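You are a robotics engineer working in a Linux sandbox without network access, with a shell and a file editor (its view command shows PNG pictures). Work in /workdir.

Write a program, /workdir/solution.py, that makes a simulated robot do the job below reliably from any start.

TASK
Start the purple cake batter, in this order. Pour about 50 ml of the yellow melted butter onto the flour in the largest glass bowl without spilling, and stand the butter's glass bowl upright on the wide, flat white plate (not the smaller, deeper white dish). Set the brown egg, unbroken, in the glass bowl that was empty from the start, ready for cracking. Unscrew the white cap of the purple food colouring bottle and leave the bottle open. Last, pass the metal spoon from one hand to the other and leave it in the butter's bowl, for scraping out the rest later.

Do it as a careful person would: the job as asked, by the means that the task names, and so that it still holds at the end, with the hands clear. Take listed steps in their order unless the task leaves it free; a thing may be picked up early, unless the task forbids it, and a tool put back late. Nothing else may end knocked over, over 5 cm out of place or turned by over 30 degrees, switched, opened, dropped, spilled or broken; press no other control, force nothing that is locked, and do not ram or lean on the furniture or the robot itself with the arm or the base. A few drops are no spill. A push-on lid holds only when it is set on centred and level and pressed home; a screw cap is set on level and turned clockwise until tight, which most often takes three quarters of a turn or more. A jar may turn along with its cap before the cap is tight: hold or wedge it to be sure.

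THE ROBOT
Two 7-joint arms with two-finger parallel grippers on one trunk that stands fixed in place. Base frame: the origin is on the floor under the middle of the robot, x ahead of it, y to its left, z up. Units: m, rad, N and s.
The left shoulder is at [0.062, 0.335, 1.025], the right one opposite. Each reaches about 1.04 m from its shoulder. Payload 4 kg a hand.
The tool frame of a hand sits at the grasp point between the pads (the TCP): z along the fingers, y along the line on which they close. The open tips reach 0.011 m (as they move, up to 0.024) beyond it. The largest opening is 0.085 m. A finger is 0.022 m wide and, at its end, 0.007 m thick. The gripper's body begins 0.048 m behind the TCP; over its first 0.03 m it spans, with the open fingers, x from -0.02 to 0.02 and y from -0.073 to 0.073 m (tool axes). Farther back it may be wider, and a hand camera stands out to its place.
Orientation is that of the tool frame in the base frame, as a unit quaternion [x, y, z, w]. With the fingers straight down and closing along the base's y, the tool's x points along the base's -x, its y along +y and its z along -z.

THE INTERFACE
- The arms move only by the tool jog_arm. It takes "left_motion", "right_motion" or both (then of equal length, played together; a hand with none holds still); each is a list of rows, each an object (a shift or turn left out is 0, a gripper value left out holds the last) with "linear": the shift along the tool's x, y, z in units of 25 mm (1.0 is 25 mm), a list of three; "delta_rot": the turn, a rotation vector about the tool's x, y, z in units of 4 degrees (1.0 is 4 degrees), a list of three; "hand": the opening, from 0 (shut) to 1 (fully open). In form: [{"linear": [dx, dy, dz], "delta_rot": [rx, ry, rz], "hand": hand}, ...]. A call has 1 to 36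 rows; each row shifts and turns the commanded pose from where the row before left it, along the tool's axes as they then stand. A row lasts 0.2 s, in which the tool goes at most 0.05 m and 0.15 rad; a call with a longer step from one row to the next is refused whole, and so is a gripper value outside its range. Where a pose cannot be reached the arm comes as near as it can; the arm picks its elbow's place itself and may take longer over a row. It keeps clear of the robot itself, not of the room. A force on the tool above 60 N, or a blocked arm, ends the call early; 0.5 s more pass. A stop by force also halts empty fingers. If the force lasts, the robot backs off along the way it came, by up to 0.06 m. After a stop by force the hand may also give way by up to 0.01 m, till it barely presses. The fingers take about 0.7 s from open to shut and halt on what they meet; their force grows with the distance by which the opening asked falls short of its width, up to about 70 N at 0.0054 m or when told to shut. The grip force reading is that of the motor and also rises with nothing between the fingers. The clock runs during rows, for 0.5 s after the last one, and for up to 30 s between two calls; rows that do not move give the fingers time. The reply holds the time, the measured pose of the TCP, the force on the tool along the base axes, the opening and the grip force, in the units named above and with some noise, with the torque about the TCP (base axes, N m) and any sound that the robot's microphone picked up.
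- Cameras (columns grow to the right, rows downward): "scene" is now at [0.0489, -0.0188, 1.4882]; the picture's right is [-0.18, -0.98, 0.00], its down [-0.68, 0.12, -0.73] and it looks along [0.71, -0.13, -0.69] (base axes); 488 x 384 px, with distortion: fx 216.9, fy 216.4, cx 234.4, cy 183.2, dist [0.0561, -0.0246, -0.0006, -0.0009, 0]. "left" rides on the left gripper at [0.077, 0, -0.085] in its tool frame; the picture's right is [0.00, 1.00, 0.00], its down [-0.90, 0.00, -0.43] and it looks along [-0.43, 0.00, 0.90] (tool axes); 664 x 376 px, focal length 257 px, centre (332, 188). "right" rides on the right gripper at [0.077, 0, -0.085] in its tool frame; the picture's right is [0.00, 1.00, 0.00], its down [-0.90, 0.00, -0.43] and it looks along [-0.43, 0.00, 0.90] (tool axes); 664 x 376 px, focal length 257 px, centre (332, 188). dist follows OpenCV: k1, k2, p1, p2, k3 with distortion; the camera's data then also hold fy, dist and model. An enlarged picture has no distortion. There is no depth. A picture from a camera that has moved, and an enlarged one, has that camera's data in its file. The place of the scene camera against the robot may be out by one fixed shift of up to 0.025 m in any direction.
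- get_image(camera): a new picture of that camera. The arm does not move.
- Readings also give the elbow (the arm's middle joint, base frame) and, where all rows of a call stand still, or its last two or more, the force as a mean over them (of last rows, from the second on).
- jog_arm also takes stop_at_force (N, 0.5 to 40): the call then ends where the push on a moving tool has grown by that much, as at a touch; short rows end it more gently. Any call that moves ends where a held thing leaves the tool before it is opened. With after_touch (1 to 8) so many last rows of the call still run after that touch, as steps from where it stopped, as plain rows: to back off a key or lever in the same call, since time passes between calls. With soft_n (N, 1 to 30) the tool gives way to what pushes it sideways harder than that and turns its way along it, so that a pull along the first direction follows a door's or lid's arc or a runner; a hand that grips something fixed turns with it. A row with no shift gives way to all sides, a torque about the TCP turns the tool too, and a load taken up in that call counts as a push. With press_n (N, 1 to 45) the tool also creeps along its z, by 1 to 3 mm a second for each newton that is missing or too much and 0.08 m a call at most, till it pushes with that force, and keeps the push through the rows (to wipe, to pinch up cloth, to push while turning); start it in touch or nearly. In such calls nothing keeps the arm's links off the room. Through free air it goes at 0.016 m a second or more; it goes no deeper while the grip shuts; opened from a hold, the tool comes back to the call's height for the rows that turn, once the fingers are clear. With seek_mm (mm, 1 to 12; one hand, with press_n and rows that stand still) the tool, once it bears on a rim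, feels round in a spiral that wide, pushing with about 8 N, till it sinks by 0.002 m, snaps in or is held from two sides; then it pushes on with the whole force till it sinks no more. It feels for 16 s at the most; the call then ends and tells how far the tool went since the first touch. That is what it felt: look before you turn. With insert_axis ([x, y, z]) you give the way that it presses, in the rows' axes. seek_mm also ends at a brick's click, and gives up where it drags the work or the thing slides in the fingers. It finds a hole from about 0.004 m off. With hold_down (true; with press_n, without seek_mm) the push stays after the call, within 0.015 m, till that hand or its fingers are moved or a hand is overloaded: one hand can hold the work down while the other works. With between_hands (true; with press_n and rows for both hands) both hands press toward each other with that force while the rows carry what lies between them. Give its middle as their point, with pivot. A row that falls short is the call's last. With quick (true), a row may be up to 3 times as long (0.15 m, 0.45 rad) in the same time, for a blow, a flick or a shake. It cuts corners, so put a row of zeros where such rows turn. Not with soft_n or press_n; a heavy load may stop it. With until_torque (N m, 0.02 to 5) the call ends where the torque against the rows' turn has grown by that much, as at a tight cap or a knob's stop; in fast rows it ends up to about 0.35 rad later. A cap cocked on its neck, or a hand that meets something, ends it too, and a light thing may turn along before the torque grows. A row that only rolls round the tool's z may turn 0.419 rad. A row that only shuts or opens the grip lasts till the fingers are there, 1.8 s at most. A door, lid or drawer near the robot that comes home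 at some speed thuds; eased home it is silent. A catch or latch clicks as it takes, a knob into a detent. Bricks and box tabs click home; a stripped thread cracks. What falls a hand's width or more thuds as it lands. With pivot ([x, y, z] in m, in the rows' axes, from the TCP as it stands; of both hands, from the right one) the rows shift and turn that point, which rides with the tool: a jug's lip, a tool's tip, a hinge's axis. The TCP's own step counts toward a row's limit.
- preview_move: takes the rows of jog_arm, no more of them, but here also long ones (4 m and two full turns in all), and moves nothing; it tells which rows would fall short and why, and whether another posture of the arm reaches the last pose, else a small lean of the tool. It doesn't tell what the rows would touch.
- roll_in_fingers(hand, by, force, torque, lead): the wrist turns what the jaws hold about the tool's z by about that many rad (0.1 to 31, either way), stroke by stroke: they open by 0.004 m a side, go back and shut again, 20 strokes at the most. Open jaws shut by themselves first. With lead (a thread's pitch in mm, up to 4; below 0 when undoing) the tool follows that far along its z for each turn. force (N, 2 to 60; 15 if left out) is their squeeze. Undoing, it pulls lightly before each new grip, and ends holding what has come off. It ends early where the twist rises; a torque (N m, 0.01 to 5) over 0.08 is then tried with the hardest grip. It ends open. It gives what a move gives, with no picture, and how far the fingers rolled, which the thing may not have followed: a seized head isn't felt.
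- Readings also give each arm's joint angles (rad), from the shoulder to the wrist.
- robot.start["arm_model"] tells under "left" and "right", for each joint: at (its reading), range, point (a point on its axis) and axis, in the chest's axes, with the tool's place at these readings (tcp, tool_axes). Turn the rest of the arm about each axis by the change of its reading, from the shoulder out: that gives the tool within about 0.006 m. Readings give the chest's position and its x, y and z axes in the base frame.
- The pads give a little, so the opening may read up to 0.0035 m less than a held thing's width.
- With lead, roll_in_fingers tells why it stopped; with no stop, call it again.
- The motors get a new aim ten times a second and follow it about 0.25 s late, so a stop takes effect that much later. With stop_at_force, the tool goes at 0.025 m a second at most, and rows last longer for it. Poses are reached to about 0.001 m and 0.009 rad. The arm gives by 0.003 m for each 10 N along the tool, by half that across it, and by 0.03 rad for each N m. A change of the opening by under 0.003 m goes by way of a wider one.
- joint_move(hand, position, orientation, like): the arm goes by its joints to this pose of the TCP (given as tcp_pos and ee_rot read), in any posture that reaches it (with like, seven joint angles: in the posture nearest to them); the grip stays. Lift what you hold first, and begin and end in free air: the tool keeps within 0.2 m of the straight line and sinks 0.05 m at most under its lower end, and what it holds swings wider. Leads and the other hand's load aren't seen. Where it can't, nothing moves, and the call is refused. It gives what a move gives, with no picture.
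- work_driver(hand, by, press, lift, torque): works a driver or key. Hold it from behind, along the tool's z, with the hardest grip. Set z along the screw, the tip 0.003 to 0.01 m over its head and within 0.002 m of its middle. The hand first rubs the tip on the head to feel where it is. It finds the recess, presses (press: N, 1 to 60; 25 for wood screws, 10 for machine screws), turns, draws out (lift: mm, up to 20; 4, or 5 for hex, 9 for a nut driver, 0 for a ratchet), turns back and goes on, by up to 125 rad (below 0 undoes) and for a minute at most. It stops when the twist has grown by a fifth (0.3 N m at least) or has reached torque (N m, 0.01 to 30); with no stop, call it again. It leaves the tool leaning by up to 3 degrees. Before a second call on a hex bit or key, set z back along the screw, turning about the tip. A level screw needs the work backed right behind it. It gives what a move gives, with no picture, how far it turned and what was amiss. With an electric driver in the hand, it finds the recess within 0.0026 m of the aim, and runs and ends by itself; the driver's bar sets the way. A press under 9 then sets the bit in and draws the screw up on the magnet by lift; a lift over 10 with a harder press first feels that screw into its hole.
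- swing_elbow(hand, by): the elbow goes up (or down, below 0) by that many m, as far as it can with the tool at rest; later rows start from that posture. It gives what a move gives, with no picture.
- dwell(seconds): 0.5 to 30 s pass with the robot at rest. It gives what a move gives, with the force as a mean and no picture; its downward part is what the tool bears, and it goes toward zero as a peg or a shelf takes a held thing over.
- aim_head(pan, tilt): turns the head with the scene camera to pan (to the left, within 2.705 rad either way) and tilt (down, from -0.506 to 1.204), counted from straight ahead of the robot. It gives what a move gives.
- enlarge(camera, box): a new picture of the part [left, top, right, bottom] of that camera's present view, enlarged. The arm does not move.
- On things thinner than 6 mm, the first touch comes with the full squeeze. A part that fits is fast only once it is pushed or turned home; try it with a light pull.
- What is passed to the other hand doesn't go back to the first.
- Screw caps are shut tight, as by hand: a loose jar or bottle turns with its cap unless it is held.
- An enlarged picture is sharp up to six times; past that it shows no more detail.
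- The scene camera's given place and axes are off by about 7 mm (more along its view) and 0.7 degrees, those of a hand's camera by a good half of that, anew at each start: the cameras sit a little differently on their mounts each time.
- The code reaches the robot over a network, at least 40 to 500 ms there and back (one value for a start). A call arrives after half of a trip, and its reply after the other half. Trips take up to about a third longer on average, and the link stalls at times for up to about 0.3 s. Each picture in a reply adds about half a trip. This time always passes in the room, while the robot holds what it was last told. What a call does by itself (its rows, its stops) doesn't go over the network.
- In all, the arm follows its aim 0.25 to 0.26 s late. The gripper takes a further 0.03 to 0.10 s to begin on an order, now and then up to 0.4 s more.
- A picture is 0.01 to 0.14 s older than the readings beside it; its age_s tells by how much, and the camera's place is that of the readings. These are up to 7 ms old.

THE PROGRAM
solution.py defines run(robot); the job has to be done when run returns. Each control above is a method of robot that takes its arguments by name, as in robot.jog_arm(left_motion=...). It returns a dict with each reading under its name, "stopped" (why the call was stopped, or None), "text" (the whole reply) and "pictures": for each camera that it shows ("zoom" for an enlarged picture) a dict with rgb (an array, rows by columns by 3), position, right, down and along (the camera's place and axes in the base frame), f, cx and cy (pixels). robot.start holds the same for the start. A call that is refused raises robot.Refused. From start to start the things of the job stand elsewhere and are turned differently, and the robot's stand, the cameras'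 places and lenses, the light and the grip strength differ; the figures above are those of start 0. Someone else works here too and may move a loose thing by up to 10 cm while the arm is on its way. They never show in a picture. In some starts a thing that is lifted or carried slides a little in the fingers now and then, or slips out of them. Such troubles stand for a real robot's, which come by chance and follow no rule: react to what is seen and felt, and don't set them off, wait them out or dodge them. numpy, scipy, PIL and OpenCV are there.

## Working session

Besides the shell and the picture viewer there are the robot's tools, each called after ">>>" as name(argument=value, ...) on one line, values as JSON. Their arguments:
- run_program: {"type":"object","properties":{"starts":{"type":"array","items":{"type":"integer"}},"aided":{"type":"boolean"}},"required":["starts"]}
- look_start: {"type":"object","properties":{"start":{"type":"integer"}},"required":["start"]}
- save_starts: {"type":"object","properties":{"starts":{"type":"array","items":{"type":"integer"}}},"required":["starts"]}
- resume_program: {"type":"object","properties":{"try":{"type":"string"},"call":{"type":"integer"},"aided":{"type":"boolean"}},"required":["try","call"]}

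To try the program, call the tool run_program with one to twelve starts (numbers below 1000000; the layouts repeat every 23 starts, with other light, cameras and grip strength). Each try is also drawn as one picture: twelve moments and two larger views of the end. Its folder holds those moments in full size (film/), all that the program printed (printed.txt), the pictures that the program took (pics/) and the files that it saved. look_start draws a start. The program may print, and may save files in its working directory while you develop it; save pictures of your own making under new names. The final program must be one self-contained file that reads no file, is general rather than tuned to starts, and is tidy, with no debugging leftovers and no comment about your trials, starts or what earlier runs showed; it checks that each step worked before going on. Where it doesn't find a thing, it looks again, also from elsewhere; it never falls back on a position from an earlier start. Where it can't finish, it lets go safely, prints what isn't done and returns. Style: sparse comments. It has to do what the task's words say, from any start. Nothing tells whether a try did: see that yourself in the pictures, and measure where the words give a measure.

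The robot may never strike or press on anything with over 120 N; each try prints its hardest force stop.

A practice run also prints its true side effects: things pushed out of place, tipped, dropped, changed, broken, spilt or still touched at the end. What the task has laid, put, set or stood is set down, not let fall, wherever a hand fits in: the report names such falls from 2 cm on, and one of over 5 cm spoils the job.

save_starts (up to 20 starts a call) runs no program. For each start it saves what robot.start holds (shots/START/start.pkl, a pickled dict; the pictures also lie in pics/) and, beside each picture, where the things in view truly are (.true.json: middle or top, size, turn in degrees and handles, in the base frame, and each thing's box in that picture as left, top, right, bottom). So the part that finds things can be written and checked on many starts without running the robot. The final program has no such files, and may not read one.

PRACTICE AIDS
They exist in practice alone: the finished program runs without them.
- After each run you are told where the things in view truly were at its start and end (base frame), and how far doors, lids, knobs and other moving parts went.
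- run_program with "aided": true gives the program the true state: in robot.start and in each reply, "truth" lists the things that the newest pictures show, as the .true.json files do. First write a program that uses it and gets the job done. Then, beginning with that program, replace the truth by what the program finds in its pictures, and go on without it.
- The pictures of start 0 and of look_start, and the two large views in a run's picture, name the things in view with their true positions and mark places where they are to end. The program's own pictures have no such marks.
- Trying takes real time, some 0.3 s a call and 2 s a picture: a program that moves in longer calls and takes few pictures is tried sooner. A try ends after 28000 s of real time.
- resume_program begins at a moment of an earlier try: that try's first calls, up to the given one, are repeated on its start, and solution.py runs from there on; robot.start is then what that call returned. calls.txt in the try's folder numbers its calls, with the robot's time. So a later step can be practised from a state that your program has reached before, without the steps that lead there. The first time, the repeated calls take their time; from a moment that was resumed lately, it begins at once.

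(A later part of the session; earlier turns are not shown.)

```bash
cd /workdir/dev; ls; wc -l src/*.py; cat src/a_geom.py src/b_rig.py
```

```text
build.py
clutter1.pkl
clutter10.pkl
clutter2.pkl
clutter5.pkl
clutter8.pkl
dbg.py
e0.py
e1.py
e2.py
e3.py
e4.py
e5.py
e6.py
e7.py
e8.py
errs.py
final_v1.py
m.png
m1.png
m1.txt
m2.png
m2.txt
mock.py
mont.py
o1.txt
o2.txt
replay.py
sol.py
src
src_v1
src_v2
src_v3
src_v4
sumup.sh
t1.py
t10.py
t11.py
t12.py
t13.py
t14.py
t15.py
t16.py
t17.py
t18.py
t19.py
t2.py
t3.py
t4.py
t5.py
t6.py
t7.py
t8.py
t9.py
truth.py
vis.py
  220 src/a_geom.py
  111 src/b_rig.py
  249 src/c_view.py
  326 src/d_things.py
  267 src/e_bench.py
  626 src/f_job.py
 1799 total
"""Start the cake batter: pour the butter, place the egg, open the colouring, hand over the spoon."""
import itertools
from dataclasses import dataclass
from functools import cached_property

import cv2
import numpy as np
from scipy import ndimage
from scipy.optimize import least_squares
from scipy.spatial.distance import cdist
from scipy.spatial.transform import Rotation

X, Y, Z = np.eye(3)
HANDS = ("left", "right")
SIDE = {"left": 1, "right": -1}
OTHER = {"left": "right", "right": "left"}
deg = np.radians


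class Trouble(Exception):
    """A step that could not be done."""


# ---------------------------------------------------------------- geometry

def unit(v):
    v = np.asarray(v, float)
    return v / np.linalg.norm(v)


def norm(v):
    return float(np.linalg.norm(v))


def heading(angle):
    return np.array([np.cos(angle), np.sin(angle), 0.0])


def bearing(v):
    return float(np.arctan2(v[1], v[0]))


def at_height(p, z):
    return np.array([p[0], p[1], z])


def turn(vector):
    return cv2.Rodrigues(np.asarray(vector, float))[0]


def turn_of(matrix):
    return Rotation.from_matrix(matrix).as_rotvec()


def angle_between(a, b):
    return float(np.arccos(np.clip(unit(a) @ unit(b), -1, 1)))


def axes(z, x):
    """Rotation with this z axis and its x axis as near to x as can be."""
    z = unit(z)
    x = unit(x - (x @ z) * z)
    return np.column_stack([x, np.cross(z, x), z])


def downward(yaw, lean=0.0):
    """Fingers down, camera side toward yaw; lean swings the fingertips toward the camera side."""
    return axes(-Z * np.cos(lean) + heading(yaw) * np.sin(lean), heading(yaw) * np.cos(lean) + Z * np.sin(lean))


@dataclass
class Pose:
    p: np.ndarray
    R: np.ndarray

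    def __matmul__(self, other):
        return Pose(self.p + self.R @ other.p, self.R @ other.R)

    def inverse(self):
        return Pose(-self.R.T @ self.p, self.R.T)

    def apply(self, points):
        return np.asarray(points) @ self.R.T + self.p

    def place(self, spheres):
        return np.column_stack([self.apply(spheres[:, :3]), spheres[:, 3]])

    def shifted(self, by):
        return Pose(self.p + by, self.R)

    def backed(self, distance):
        return self.shifted(-distance * self.R[:, 2])

    def raised_to(self, z):
        return Pose(at_height(self.p, z), self.R)

    def turned(self, vector, about=None):
        about = self.p if about is None else about
        R = turn(vector)
        return Pose(about + R @ (self.p - about), R @ self.R)

    def toward(self, other, share):
        return Pose(self.p + share * (other.p - self.p), self.R @ turn(share * turn_of(self.R.T @ other.R)))

    def gap(self, other):
        return norm(other.p - self.p), norm(turn_of(self.R.T @ other.R))


def upright(point, z, yaw=0.0):
    return Pose(at_height(point, z), turn(yaw * Z))


def clearance(spheres, others):
    """The least room between two sets of spheres, each given as rows of x, y, z and radius."""
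    return float((cdist(spheres[:, :3], others[:, :3]) - spheres[:, 3:] - others[:, 3]).min(initial=1.0))


def beads(start, end, radius, count):
    return np.column_stack([np.linspace(start, end, count), np.full(count, radius)])


def sample_path(poses, step, step_angle, ease=0):
    """Poses along a polyline, at most one step apart, gathering and losing speed over `ease` rows."""
    lengths = [max(d / step, a / step_angle, 1e-6) for d, a in (u.gap(v) for u, v in zip(poses, poses[1:]))]
    marks = np.concatenate([[0], np.cumsum(lengths)])
    for count in itertools.count(max(1, int(np.ceil(marks[-1] - 1e-3)))):
        rows = np.arange(1, count + 1)
        speeds = np.minimum(1, np.minimum(rows, rows[::-1]) / (ease + 1))
        if speeds.sum() >= marks[-1] - 1e-3:
            break
    path = []
    for s in np.cumsum(speeds) / speeds.sum() * marks[-1]:
        k = min(np.searchsorted(marks, s, side="right") - 1, len(lengths) - 1)
        path.append(poses[k].toward(poses[k + 1], (s - marks[k]) / lengths[k]))
    return path


class Chain:
    """Kinematics of one arm."""

    def __init__(self, model, chest):
        self.q0 = np.array(model["at"])
        self.low, self.high = np.array(model["range"]).T
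        self.points = chest.apply(model["point"])
        self.axes = np.array(model["axis"]) @ chest.R.T
        self.axes /= np.linalg.norm(self.axes, axis=1, keepdims=True)
        tool = np.array(model["tool_axes"])
        self.tool = chest @ Pose(np.array(model["tcp"]), axes(tool[2], tool[0]))
        self.shoulder = self.points[1]
        self.sense = np.sign(self.axes[0, 2])

    def forward(self, q):
        R, t = np.eye(3), np.zeros(3)
        points, directions = np.empty((7, 3)), np.empty((7, 3))
        for i in range(7):
            points[i], directions[i] = R @ self.points[i] + t, R @ self.axes[i]
            step = turn(directions[i] * (q[i] - self.q0[i]))
            R, t = step @ R, step @ (t - points[i]) + points[i]
        return Pose(t, R) @ self.tool, points, directions

    def solve(self, goal, q):
        """Joint angles near q that reach the goal, or None."""
        q = np.array(q, float)
        for _ in range(15):
            pose, points, directions = self.forward(q)
            error = np.concatenate([goal.p - pose.p, 0.3 * turn_of(goal.R @ pose.R.T)])
            if norm(error) < 0.0015:
                return q
            J = np.vstack([np.cross(directions, pose.p - points).T, 0.3 * directions.T])
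            dq = J.T @ np.linalg.solve(J @ J.T + 4e-4 * np.eye(6), error)
            q = np.clip(q + dq * min(1, 0.5 / (np.abs(dq).max() + 1e-9)), self.low, self.high)
        return None

    def links(self, q):
        """Spheres along the upper arm and the forearm."""
        points = self.forward(q)[1]
        return np.vstack([beads(points[1], points[3], 0.055, 9)[2:], beads(points[3], points[5], 0.052, 8)])

    def margin(self, q):
        """Room left to the joints' limits and to a stretched elbow, in rad."""
        return float(min((q - self.low).min(), (self.high - q).min(), q[3] - 0.15))

    def span(self, pose):
        """From the shoulder to the wrist."""
        return pose.backed(norm(self.tool.p - self.points[5])).p - self.shoulder

    def postures(self, goal):
        """Elbow-up postures that reach the goal, one for each way of the wrist."""
        upper, lower = norm(self.points[3] - self.points[1]), norm(self.points[5] - self.points[3])
        span = self.span(goal)
        reach = norm(span)
        if not abs(upper - lower) + 0.05 < reach < upper + lower:
            return []
        bend = np.arccos((reach ** 2 - upper ** 2 - lower ** 2) / (2 * upper * lower))
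        slope = np.arccos(span[2] / reach) - np.arcsin(lower * np.sin(bend) / reach)
        q = np.array([self.sense * bearing(span), slope, 0, bend, 0, 0, 0])
        straight, _, directions = self.forward(q)
        forearm = straight.R[:, 2]
        found = []
        for sign in (1, -1):
            pivot = sign * np.cross(forearm, goal.R[:, 2]) + 1e-6 * directions[5]
            q[4] = np.arctan2(np.cross(directions[5], pivot) @ directions[4], directions[5] @ pivot)
            q[5], q[6] = sign * angle_between(forearm, goal.R[:, 2]), 0
            bent, _, bent_directions = self.forward(q)
            q[6] = turn_of(goal.R @ bent.R.T) @ bent_directions[6]
            solved = self.solve(goal, np.clip(q, self.low, self.high))
            if solved is not None:
                found.append(solved)
        return found

    def track(self, q, poses):
        """Joint angles along a path of poses, or None where it leaves the arm's reach."""
        track = []
        for pose in poses:
            following = self.solve(pose, q)
            if following is None or np.abs(following - q).max() > 1.0:
                return None
            q = following
            track.append(q)
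        return track


# ---------------------------------------------------------------- the robot

FULL_OPENING = 0.085
ROW_SHIFT, ROW_TURN = 0.025, deg(4)
TRUNK = np.vstack([beads([0.02, -0.3, 0.93], [0.02, 0.3, 0.93], 0.11, 9),
                   beads([-0.04, 0, 1.1], [-0.04, 0, 1.5], 0.13, 5)])


def hand_spheres(width):
    """The hand at this opening, with its camera and wrist, in the tool frame."""
    half, tip = width / 2, np.interp(width, [0, 0.042, 0.065, 0.085], [0.024, 0.022, 0.0175, 0.011])
    side = np.array([[x, half + 0.005, tip - z, 0.0075] for x in (-0.005, 0.005) for z in (0.007, 0.016, 0.025, 0.034)]
                    + [[0, half + 0.013, tip - 0.046, 0.016], [0, half + 0.027, tip - 0.051, 0.017],
                       [0, 0.6 * half + 0.039, -0.048, 0.018], [0, 0.25 * half + 0.049, -0.068, 0.018],
                       [0, 0.55 * half + 0.013, -0.05, 0.019], [0, 0.03, -0.08, 0.025], [0.058, 0.025, -0.151, 0.028]])
    middle = [[0, 0, -0.075, 0.03], [-0.04, 0, -0.1, 0.026], [0.082, 0, -0.097, 0.021], [0.055, 0, -0.11, 0.018]]
    wrist = np.vstack([beads(-0.115 * Z, -0.155 * Z, 0.042, 3), beads(-0.19 * Z, -0.31 * Z, 0.047, 5)])
    return np.vstack([side, side * [1, -1, 1, 1], middle, wrist])


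class Rig:
    """The robot's controls in terms of poses."""

    def __init__(self, robot):
        self.robot = robot
        self.state = dict(robot.start)
        chest = Pose(np.array(self.state["chest position"]), np.array(self.state["chest axes"]).T)
        self.chain = {hand: Chain(self.state["arm_model"][hand], chest) for hand in HANDS}

    def call(self, name, **arguments):
        try:
            reply = getattr(self.robot, name)(**arguments)
        except self.robot.Refused as refusal:
            raise Trouble(f"{name} was refused: {refusal}") from refusal
        self.state.update(reply)
        return reply

    def pose(self, hand):
        rotation = Rotation.from_quat(self.state[hand + "_ee_rot"])
        return Pose(np.array(self.state[hand + "_tcp_pos"]), rotation.as_matrix())

    def yaw(self, hand):
        """The heading of the hand's camera side."""
        return bearing(self.pose(hand).R[:, 0])

    def joints(self, hand):
        return np.array(self.state[hand + "_joint angles"])

    def opening(self, hand):
        return self.state[hand + "_opening"]

    def squeeze(self, hand):
        return self.state[hand + "_grip_force"]

    def gripping(self, hand):
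        return self.opening(hand) > 0.001 and self.squeeze(hand) > 3

    def away(self, hand, point):
        """The heading from the hand's shoulder to a point."""
        return bearing(point - self.chain[hand].shoulder)

    def jog(self, hand, rows, **options):
        return self.call("jog_arm", **{hand + "_motion": rows}, **options)["stopped"]

    def glide(self, hand, *goals, speed=0.2, spin=0.65, ease=1, **options):
        """Goes through the poses on straight lines; returns why the robot stopped early, if it did."""
        path = [self.pose(hand)]
        path += sample_path([*path, *goals], 0.2 * speed, 0.2 * spin, ease)
        steps = [a.inverse() @ b for a, b in zip(path, path[1:])]
        rows = [{"linear": (s.p / ROW_SHIFT).tolist(), "delta_rot": (turn_of(s.R) / ROW_TURN).tolist()} for s in steps]
        for first in range(0, len(rows), 36):
            stopped = self.jog(hand, rows[first:first + 36], **options)
            if stopped:
                return stopped
        return None

    def move(self, hand, *goals, **options):
        """A glide that has to arrive."""
        for _ in range(2):
            stopped = self.glide(hand, *goals, **options)
            shift, twist = self.pose(hand).gap(goals[-1])
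            if stopped or shift > 0.03 or twist > 0.2:
                break
            if shift < 0.0035 and twist < 0.03:
                return
            goals = goals[-1:]
        raise Trouble(f"the {hand} hand did not arrive: {stopped or 'it fell short'}")

    def feel(self, hand, goal, force, speed=0.01):
        """Creeps toward the goal; tells whether the hand met something."""
        return bool(self.glide(hand, goal, speed=speed, ease=0, stop_at_force=force))

    def grip(self, hand, width):
        self.jog(hand, [{"hand": float(np.clip(width / FULL_OPENING, 0, 1))}])

    def pinch(self, hand, width):
        """Closes to this width, and on in small steps till the fingers hold lightly."""
        for _ in range(10):
            self.grip(hand, width)
            if self.squeeze(hand) > 8 or width <= 0:
                return
            width -= 0.0031 if self.squeeze(hand) < 1.5 else 0.0013

    def wait(self, seconds):
        self.call("dwell", seconds=seconds)

    def swing(self, hand, goal, like):
        self.call("joint_move", hand=hand, position=goal.p.tolist(),
                  orientation=Rotation.from_matrix(goal.R).as_quat().tolist(), like=list(map(float, like)))
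```

```bash
cd /workdir/dev; cat src/e_bench.py
```

```text
# ---------------------------------------------------------------- keeping track of the things

class Bench:
    """Where the things are, and how to look for them."""

    def __init__(self, rig):
        self.rig = rig
        self.table = TABLE_HEIGHT
        self.mounts = {}
        self.at = {}
        self.held = {}
        self.shown_by = {}
        self.capped = True
        self.clutter = np.zeros((0, 4))
        self.edge = None
        self.overview = None

    def pose(self, name):
        if name in self.held:
            hand, grip = self.held[name]
            return self.rig.pose(hand) @ grip
        return self.at[name]

    def settle(self, name, pose):
        if name in self.held:
            hand = self.held[name][0]
            self.held[name] = (hand, self.rig.pose(hand).inverse() @ pose)
        else:
            self.at[name] = pose

    def load(self, hand):
        return next((name for name, (holder, _) in self.held.items() if holder == hand), None)

    def tool_for(self, name, pose):
        """The pose of the hand that brings its load to this pose."""
        return pose @ self.held[name][1].inverse()

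    def pick_up(self, hand, name):
        self.held[name] = (hand, self.rig.pose(hand).inverse() @ self.pose(name))
        self.at.pop(name, None)

    def put_down(self, name):
        self.at[name] = self.pose(name)
        del self.held[name]

    def solids(self, but=()):
        return [self.pose(name).place(SOLIDS[name]) for name in {*self.at, *self.held} if name not in but]

    def arm(self, hand):
        rig = self.rig
        links = rig.chain[hand].links(rig.joints(hand))
        return np.vstack([rig.pose(hand).place(hand_spheres(rig.opening(hand))), links])

    def stands_in(self, point, name, radius):
        return name in self.at and norm((point[:2] - self.at[name].p[:2])) < radius

    def floor_at(self, point):
        if self.stands_in(point, "plate", 0.06):
            return self.table + PLATE_FLOOR
        return self.table

    def view(self, camera, showing=None, point=None, half=None):
        """A new picture, with the robot and its loads masked; with a point, enlarged to that much (m) round it."""
        loads = [self.pose(name).place(SOLIDS[name]) for name in self.held if name != showing]
        hiding = np.vstack([self.arm(hand) for hand in HANDS] + loads)
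        mount = self.mounts.get(camera)
        if camera == "scene" and point is not None and self.overview is not None:
            whole = self.overview
            whole.mount = mount or whole.mount
        else:
            whole = View(self.rig.call("get_image", camera=camera)["pictures"][camera], mount, camera, hiding)
        if camera == "scene":
            self.overview = whole
        if point is None:
            return whole
        reach = np.minimum(half / whole.pixel_size(point) * whole.size / whole.size[1], whole.size / 2)
        middle = np.clip(whole.project(point), reach, whole.size - reach)
        box = np.concatenate([middle - reach, middle + reach]).round().astype(int).tolist()
        return View(self.rig.call("enlarge", camera=camera, box=box)["pictures"]["zoom"], mount, camera, hiding)

    def scan(self):
        """The whole worktop, enlarged in three parts."""
        return [self.view("scene", point=np.array([0.55, y, self.table + 0.02]), half=0.27) for y in (0.33, 0, -0.33)]

    def sight(self, name, view, near):
        """(score, pose) of a thing in one picture."""
        if name in self.held:
            if name == "spoon":
                return match_spoon(view, self.pose(name), self.rig.pose(self.held[name][0]), (0.024, 0.024, 0.6))
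            return match_bowl(view, self.pose(name))
        if name in RIMS:
            return find_bowl(view, name, self.floor_at, near)
        if name == "egg":
            return find_egg(view, self.floor_at, near)
        if name == "bottle":
            return find_bottle(view, self.table, near, self.capped)
        return {"plate": find_plate, "spoon": find_spoon}[name](view, self.table, near)

    def note(self, name, views, near=None):
        """Takes a thing's pose from the picture that shows it best; tells whether any did."""
        sights = [(self.sight(name, view, near), view) for view in views]
        found = best_of([(*sight, view) for sight, view in sights if sight], 0)
        if not found:
            return False
        _, pose, self.shown_by[name] = found
        self.settle(name, pose)
        return True

    def locate(self, name, *cameras):
        """Looks for a thing round its last known place, with one camera after the other."""
        if name not in self.at and name not in self.held:
            return False
        near = self.pose(name).p
        half = 0.13 if name in self.held else 0.2
        return any(self.note(name, [self.view(camera, name, near if camera == "scene" else None, half)], near)
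                   for camera in cameras)

    def has_moved(self, name, distance, *cameras):
        """Whether a partly hidden thing is seen that far from its known pose; if not, that pose stays."""
        known = self.pose(name)
        if self.locate(name, *cameras) and known.gap(self.pose(name))[0] > distance:
            return True
        self.settle(name, known)
        return False

    def map_table(self, views):
        """The table's outline, and the other things on it as low obstacles."""
        cell = 8
        bare = seen = 0
        for view in views:
            known = np.vstack([view.spheres, *self.solids()]) + [0, 0, 0, 0.006]
            plan = Plan(View(view.picture, view.mount, view.name, known), self.table + 0.01, WORKTOP[0], (0.48, 0.8))
            wood = (plan.read(view.plain) < 0.55) & (np.abs(plan.read(view.red)) < 0.08)
            bare, seen = np.maximum(bare, wood * plan.seen), np.maximum(seen, plan.seen)
        bare, seen = (ndimage.uniform_filter(share.astype(float), cell)[::cell, ::cell] for share in (bare, seen))
        points = plan.points[::cell, ::cell]
        self.edge = hull(points[ndimage.binary_opening(bare > 0.9, iterations=2)][:, :2])
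        taken = points[seen - bare > 0.3]
        taken = taken[distance_outside(taken[:, :2], self.edge) < -0.01]
        self.clutter = np.column_stack([taken + 0.022 * Z, np.full(len(taken), 0.012)])


# ---------------------------------------------------------------- finding a way

def shortfall(room, wanted):
    return max(0.0, 1 - room / wanted) ** 2


class Planner:
    """Chooses among poses and ways by the room that they leave, to the things and in the joints."""
    SWING_COST = 2.5
    PACES = {None: {}, "butter": dict(speed=0.11, spin=0.4, ease=3)}

    def __init__(self, rig, bench):
        self.rig, self.bench = rig, bench
        self.chance = np.random.default_rng(0)
        self.scatter = 0.0

    def rate(self, hand, q, poses, but=()):
        """How awkward a path is (inf where it cannot be done), and the joint angles at its end."""
        bench, chain = self.bench, self.rig.chain[hand]
        path = poses[:1] + (sample_path(poses, 0.015, 0.1) if len(poses) > 1 else [])
        track = chain.track(q, path[:-1:2] + path[-1:])
        margin = min(map(chain.margin, track)) if track else 0
        if margin < 0.03:
            return np.inf, q
        tool, load = hand_spheres(self.rig.opening(hand)), bench.load(hand)
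        hands = np.vstack([pose.place(tool) for pose in path])
        carried = [(pose @ bench.held[load][1]).place(SOLIDS[load]) for pose in path if load]
        links = np.array([chain.links(q) for q in track[::-2]])
        moving = np.vstack([hands, *carried, *links])
        low = moving[moving[:, 2] - moving[:, 3] < bench.table + 0.14]
        gaps = [clearance(low, solid) for solid in bench.solids([*but, load])]
        to_robot = clearance(hands, TRUNK)
        if OTHER[hand] not in but:
            to_robot = min(to_robot, clearance(moving, bench.arm(OTHER[hand])))
        if min(gaps, default=1) < 0.001 or to_robot < 0.001 or np.min(hands[:, 2] - hands[:, 3]) < bench.table - 0.004:
            return np.inf, q
        cost = 6 * sum(shortfall(gap, 0.025) for gap in gaps) + 3 * shortfall(to_robot, 0.035)
        cost += 3 * shortfall(clearance(np.vstack(links[:, 3:]), TRUNK), 0.035)
        cost += min(shortfall(clearance(low, bench.clutter), 0.02), 2.5)
        cost += 5 * shortfall(margin, 0.4) + 0.7 * shortfall(min(abs(q[5]) for q in track), 0.35)
        return cost, track[-1]

    def own_cost(self, hand, poses, but=()):
        """The cost of a path from the posture that suits it best, and that posture."""
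        rated = [(self.rate(hand, q, poses, but)[0], q) for q in self.rig.chain[hand].postures(poses[0])]
        return min(rated, key=lambda r: r[0], default=(np.inf, None))

    def routes(self, hand, goal):
        start = self.rig.pose(hand)
        yield (0.5 if start.p[2] < min(goal.p[2], self.bench.table + 0.16) - 0.01 else 0.0), [goal]
        for extra, rise, round_about in ((0.05, 0, False), (0.15, 0.035, False), (0.3, 0.08, False), (0.4, 0.03, True),
                                         (0.5, 0.14, False), (0.7, 0.12, True)):
            height = max(start.p[2], goal.p[2]) + rise
            up, over = self.aloft(hand, start, height), self.aloft(hand, goal, height)
            middle = (up.p + over.p) / 2
            if not round_about:
                yield extra, [up, over, goal]
            elif self.bench.load(hand) != "butter":
                yield extra, [up, Pose(middle, downward(self.rig.away(hand, middle), 0.2)), over, goal]

    def aloft(self, hand, pose, height):
        """The pose raised to at least that height, and drawn in if the arm needs it."""
        chain = self.rig.chain[hand]
        reach = max(0.7, norm(chain.span(pose)))
        pose = pose.raised_to(max(pose.p[2], height))
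        for _ in range(20):
            if norm(chain.span(pose)) > reach:
                pose = pose.shifted(-0.01 * heading(bearing(chain.span(pose))))
        return pose

    def choose(self, hand, options, but=()):
        """Of (preference, poses) options the best one: its poses, and a route to them or a posture to swing into."""
        rig = self.rig
        best, least = None, np.inf
        options = [(preference + self.scatter * self.chance.random(), poses) for preference, poses in options]
        rated = []
        for preference, poses in sorted(options, key=lambda o: o[0]):
            if len(rated) > 3 and preference > sorted(r[0] for r in rated)[3]:
                break
            own, posture = self.own_cost(hand, poses, but)
            rated.append((preference + own, preference, poses, posture))
        for bound, preference, poses, posture in sorted(rated, key=lambda r: r[0]):
            if bound + 0.3 >= least:
                break
            if not self.bench.load(hand) and bound + self.SWING_COST < least:
                best, least = (poses, None, posture), bound + self.SWING_COST
            for extra, route in self.routes(hand, poses[0]):
                if bound + extra >= least:
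                    continue
                way, q = self.rate(hand, rig.joints(hand), [rig.pose(hand), *route])
                total = preference + extra + way + (self.rate(hand, q, poses, but)[0] if way < least else 0)
                if total < least:
                    best, least = (poses, route, None), total
        print("PLAN", hand, len(options), len(rated), round(least, 2), best and ("swing" if best[1] is None else len(best[1])))  # DEBUG
        if best is None:
            raise Trouble(f"the {hand} hand finds no way")
        return best

    def go(self, hand, options, but=()):
        """Brings the hand to the first pose of the best option; returns that option's poses."""
        rig = self.rig
        poses, route, posture = self.choose(hand, options, but)
        if route is None:
            height = self.bench.table + 0.25
            for _ in range(3):
                if rig.pose(hand).p[2] < height - 0.03 and rig.glide(hand, self.aloft(hand, rig.pose(hand), height)):
                    raise Trouble(f"the {hand} hand was stopped on its way up")
            rig.swing(hand, self.aloft(hand, poses[0], height), posture)
            route = poses[:1]
        rig.move(hand, *route, **self.PACES.get(self.bench.load(hand), dict(speed=0.14, ease=2)))
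        return poses

    def park(self, hand):
        """Takes the hand out of the scene camera's view of the things; a load keeps its tilt."""
        side, tool, table = SIDE[hand], self.rig.pose(hand), self.bench.table
        if self.bench.load(hand):
            rests = [(abs(swing), Pose(np.array([0.42, 0.55 * side, table + 0.2]), turn(swing * Z) @ tool.R))
                     for swing in (0, -0.6, 0.6, -1.2, 1.2)]
        else:
            rests = [(0, Pose(np.array([0.4, 0.68 * side, table + 0.3]), downward(0.3 * side, 0.22)))]
        shift, twist = tool.gap(rests[0][1])
        if shift > 0.02 or twist > 0.1:
            self.go(hand, [(cost, [rest]) for cost, rest in rests])
```

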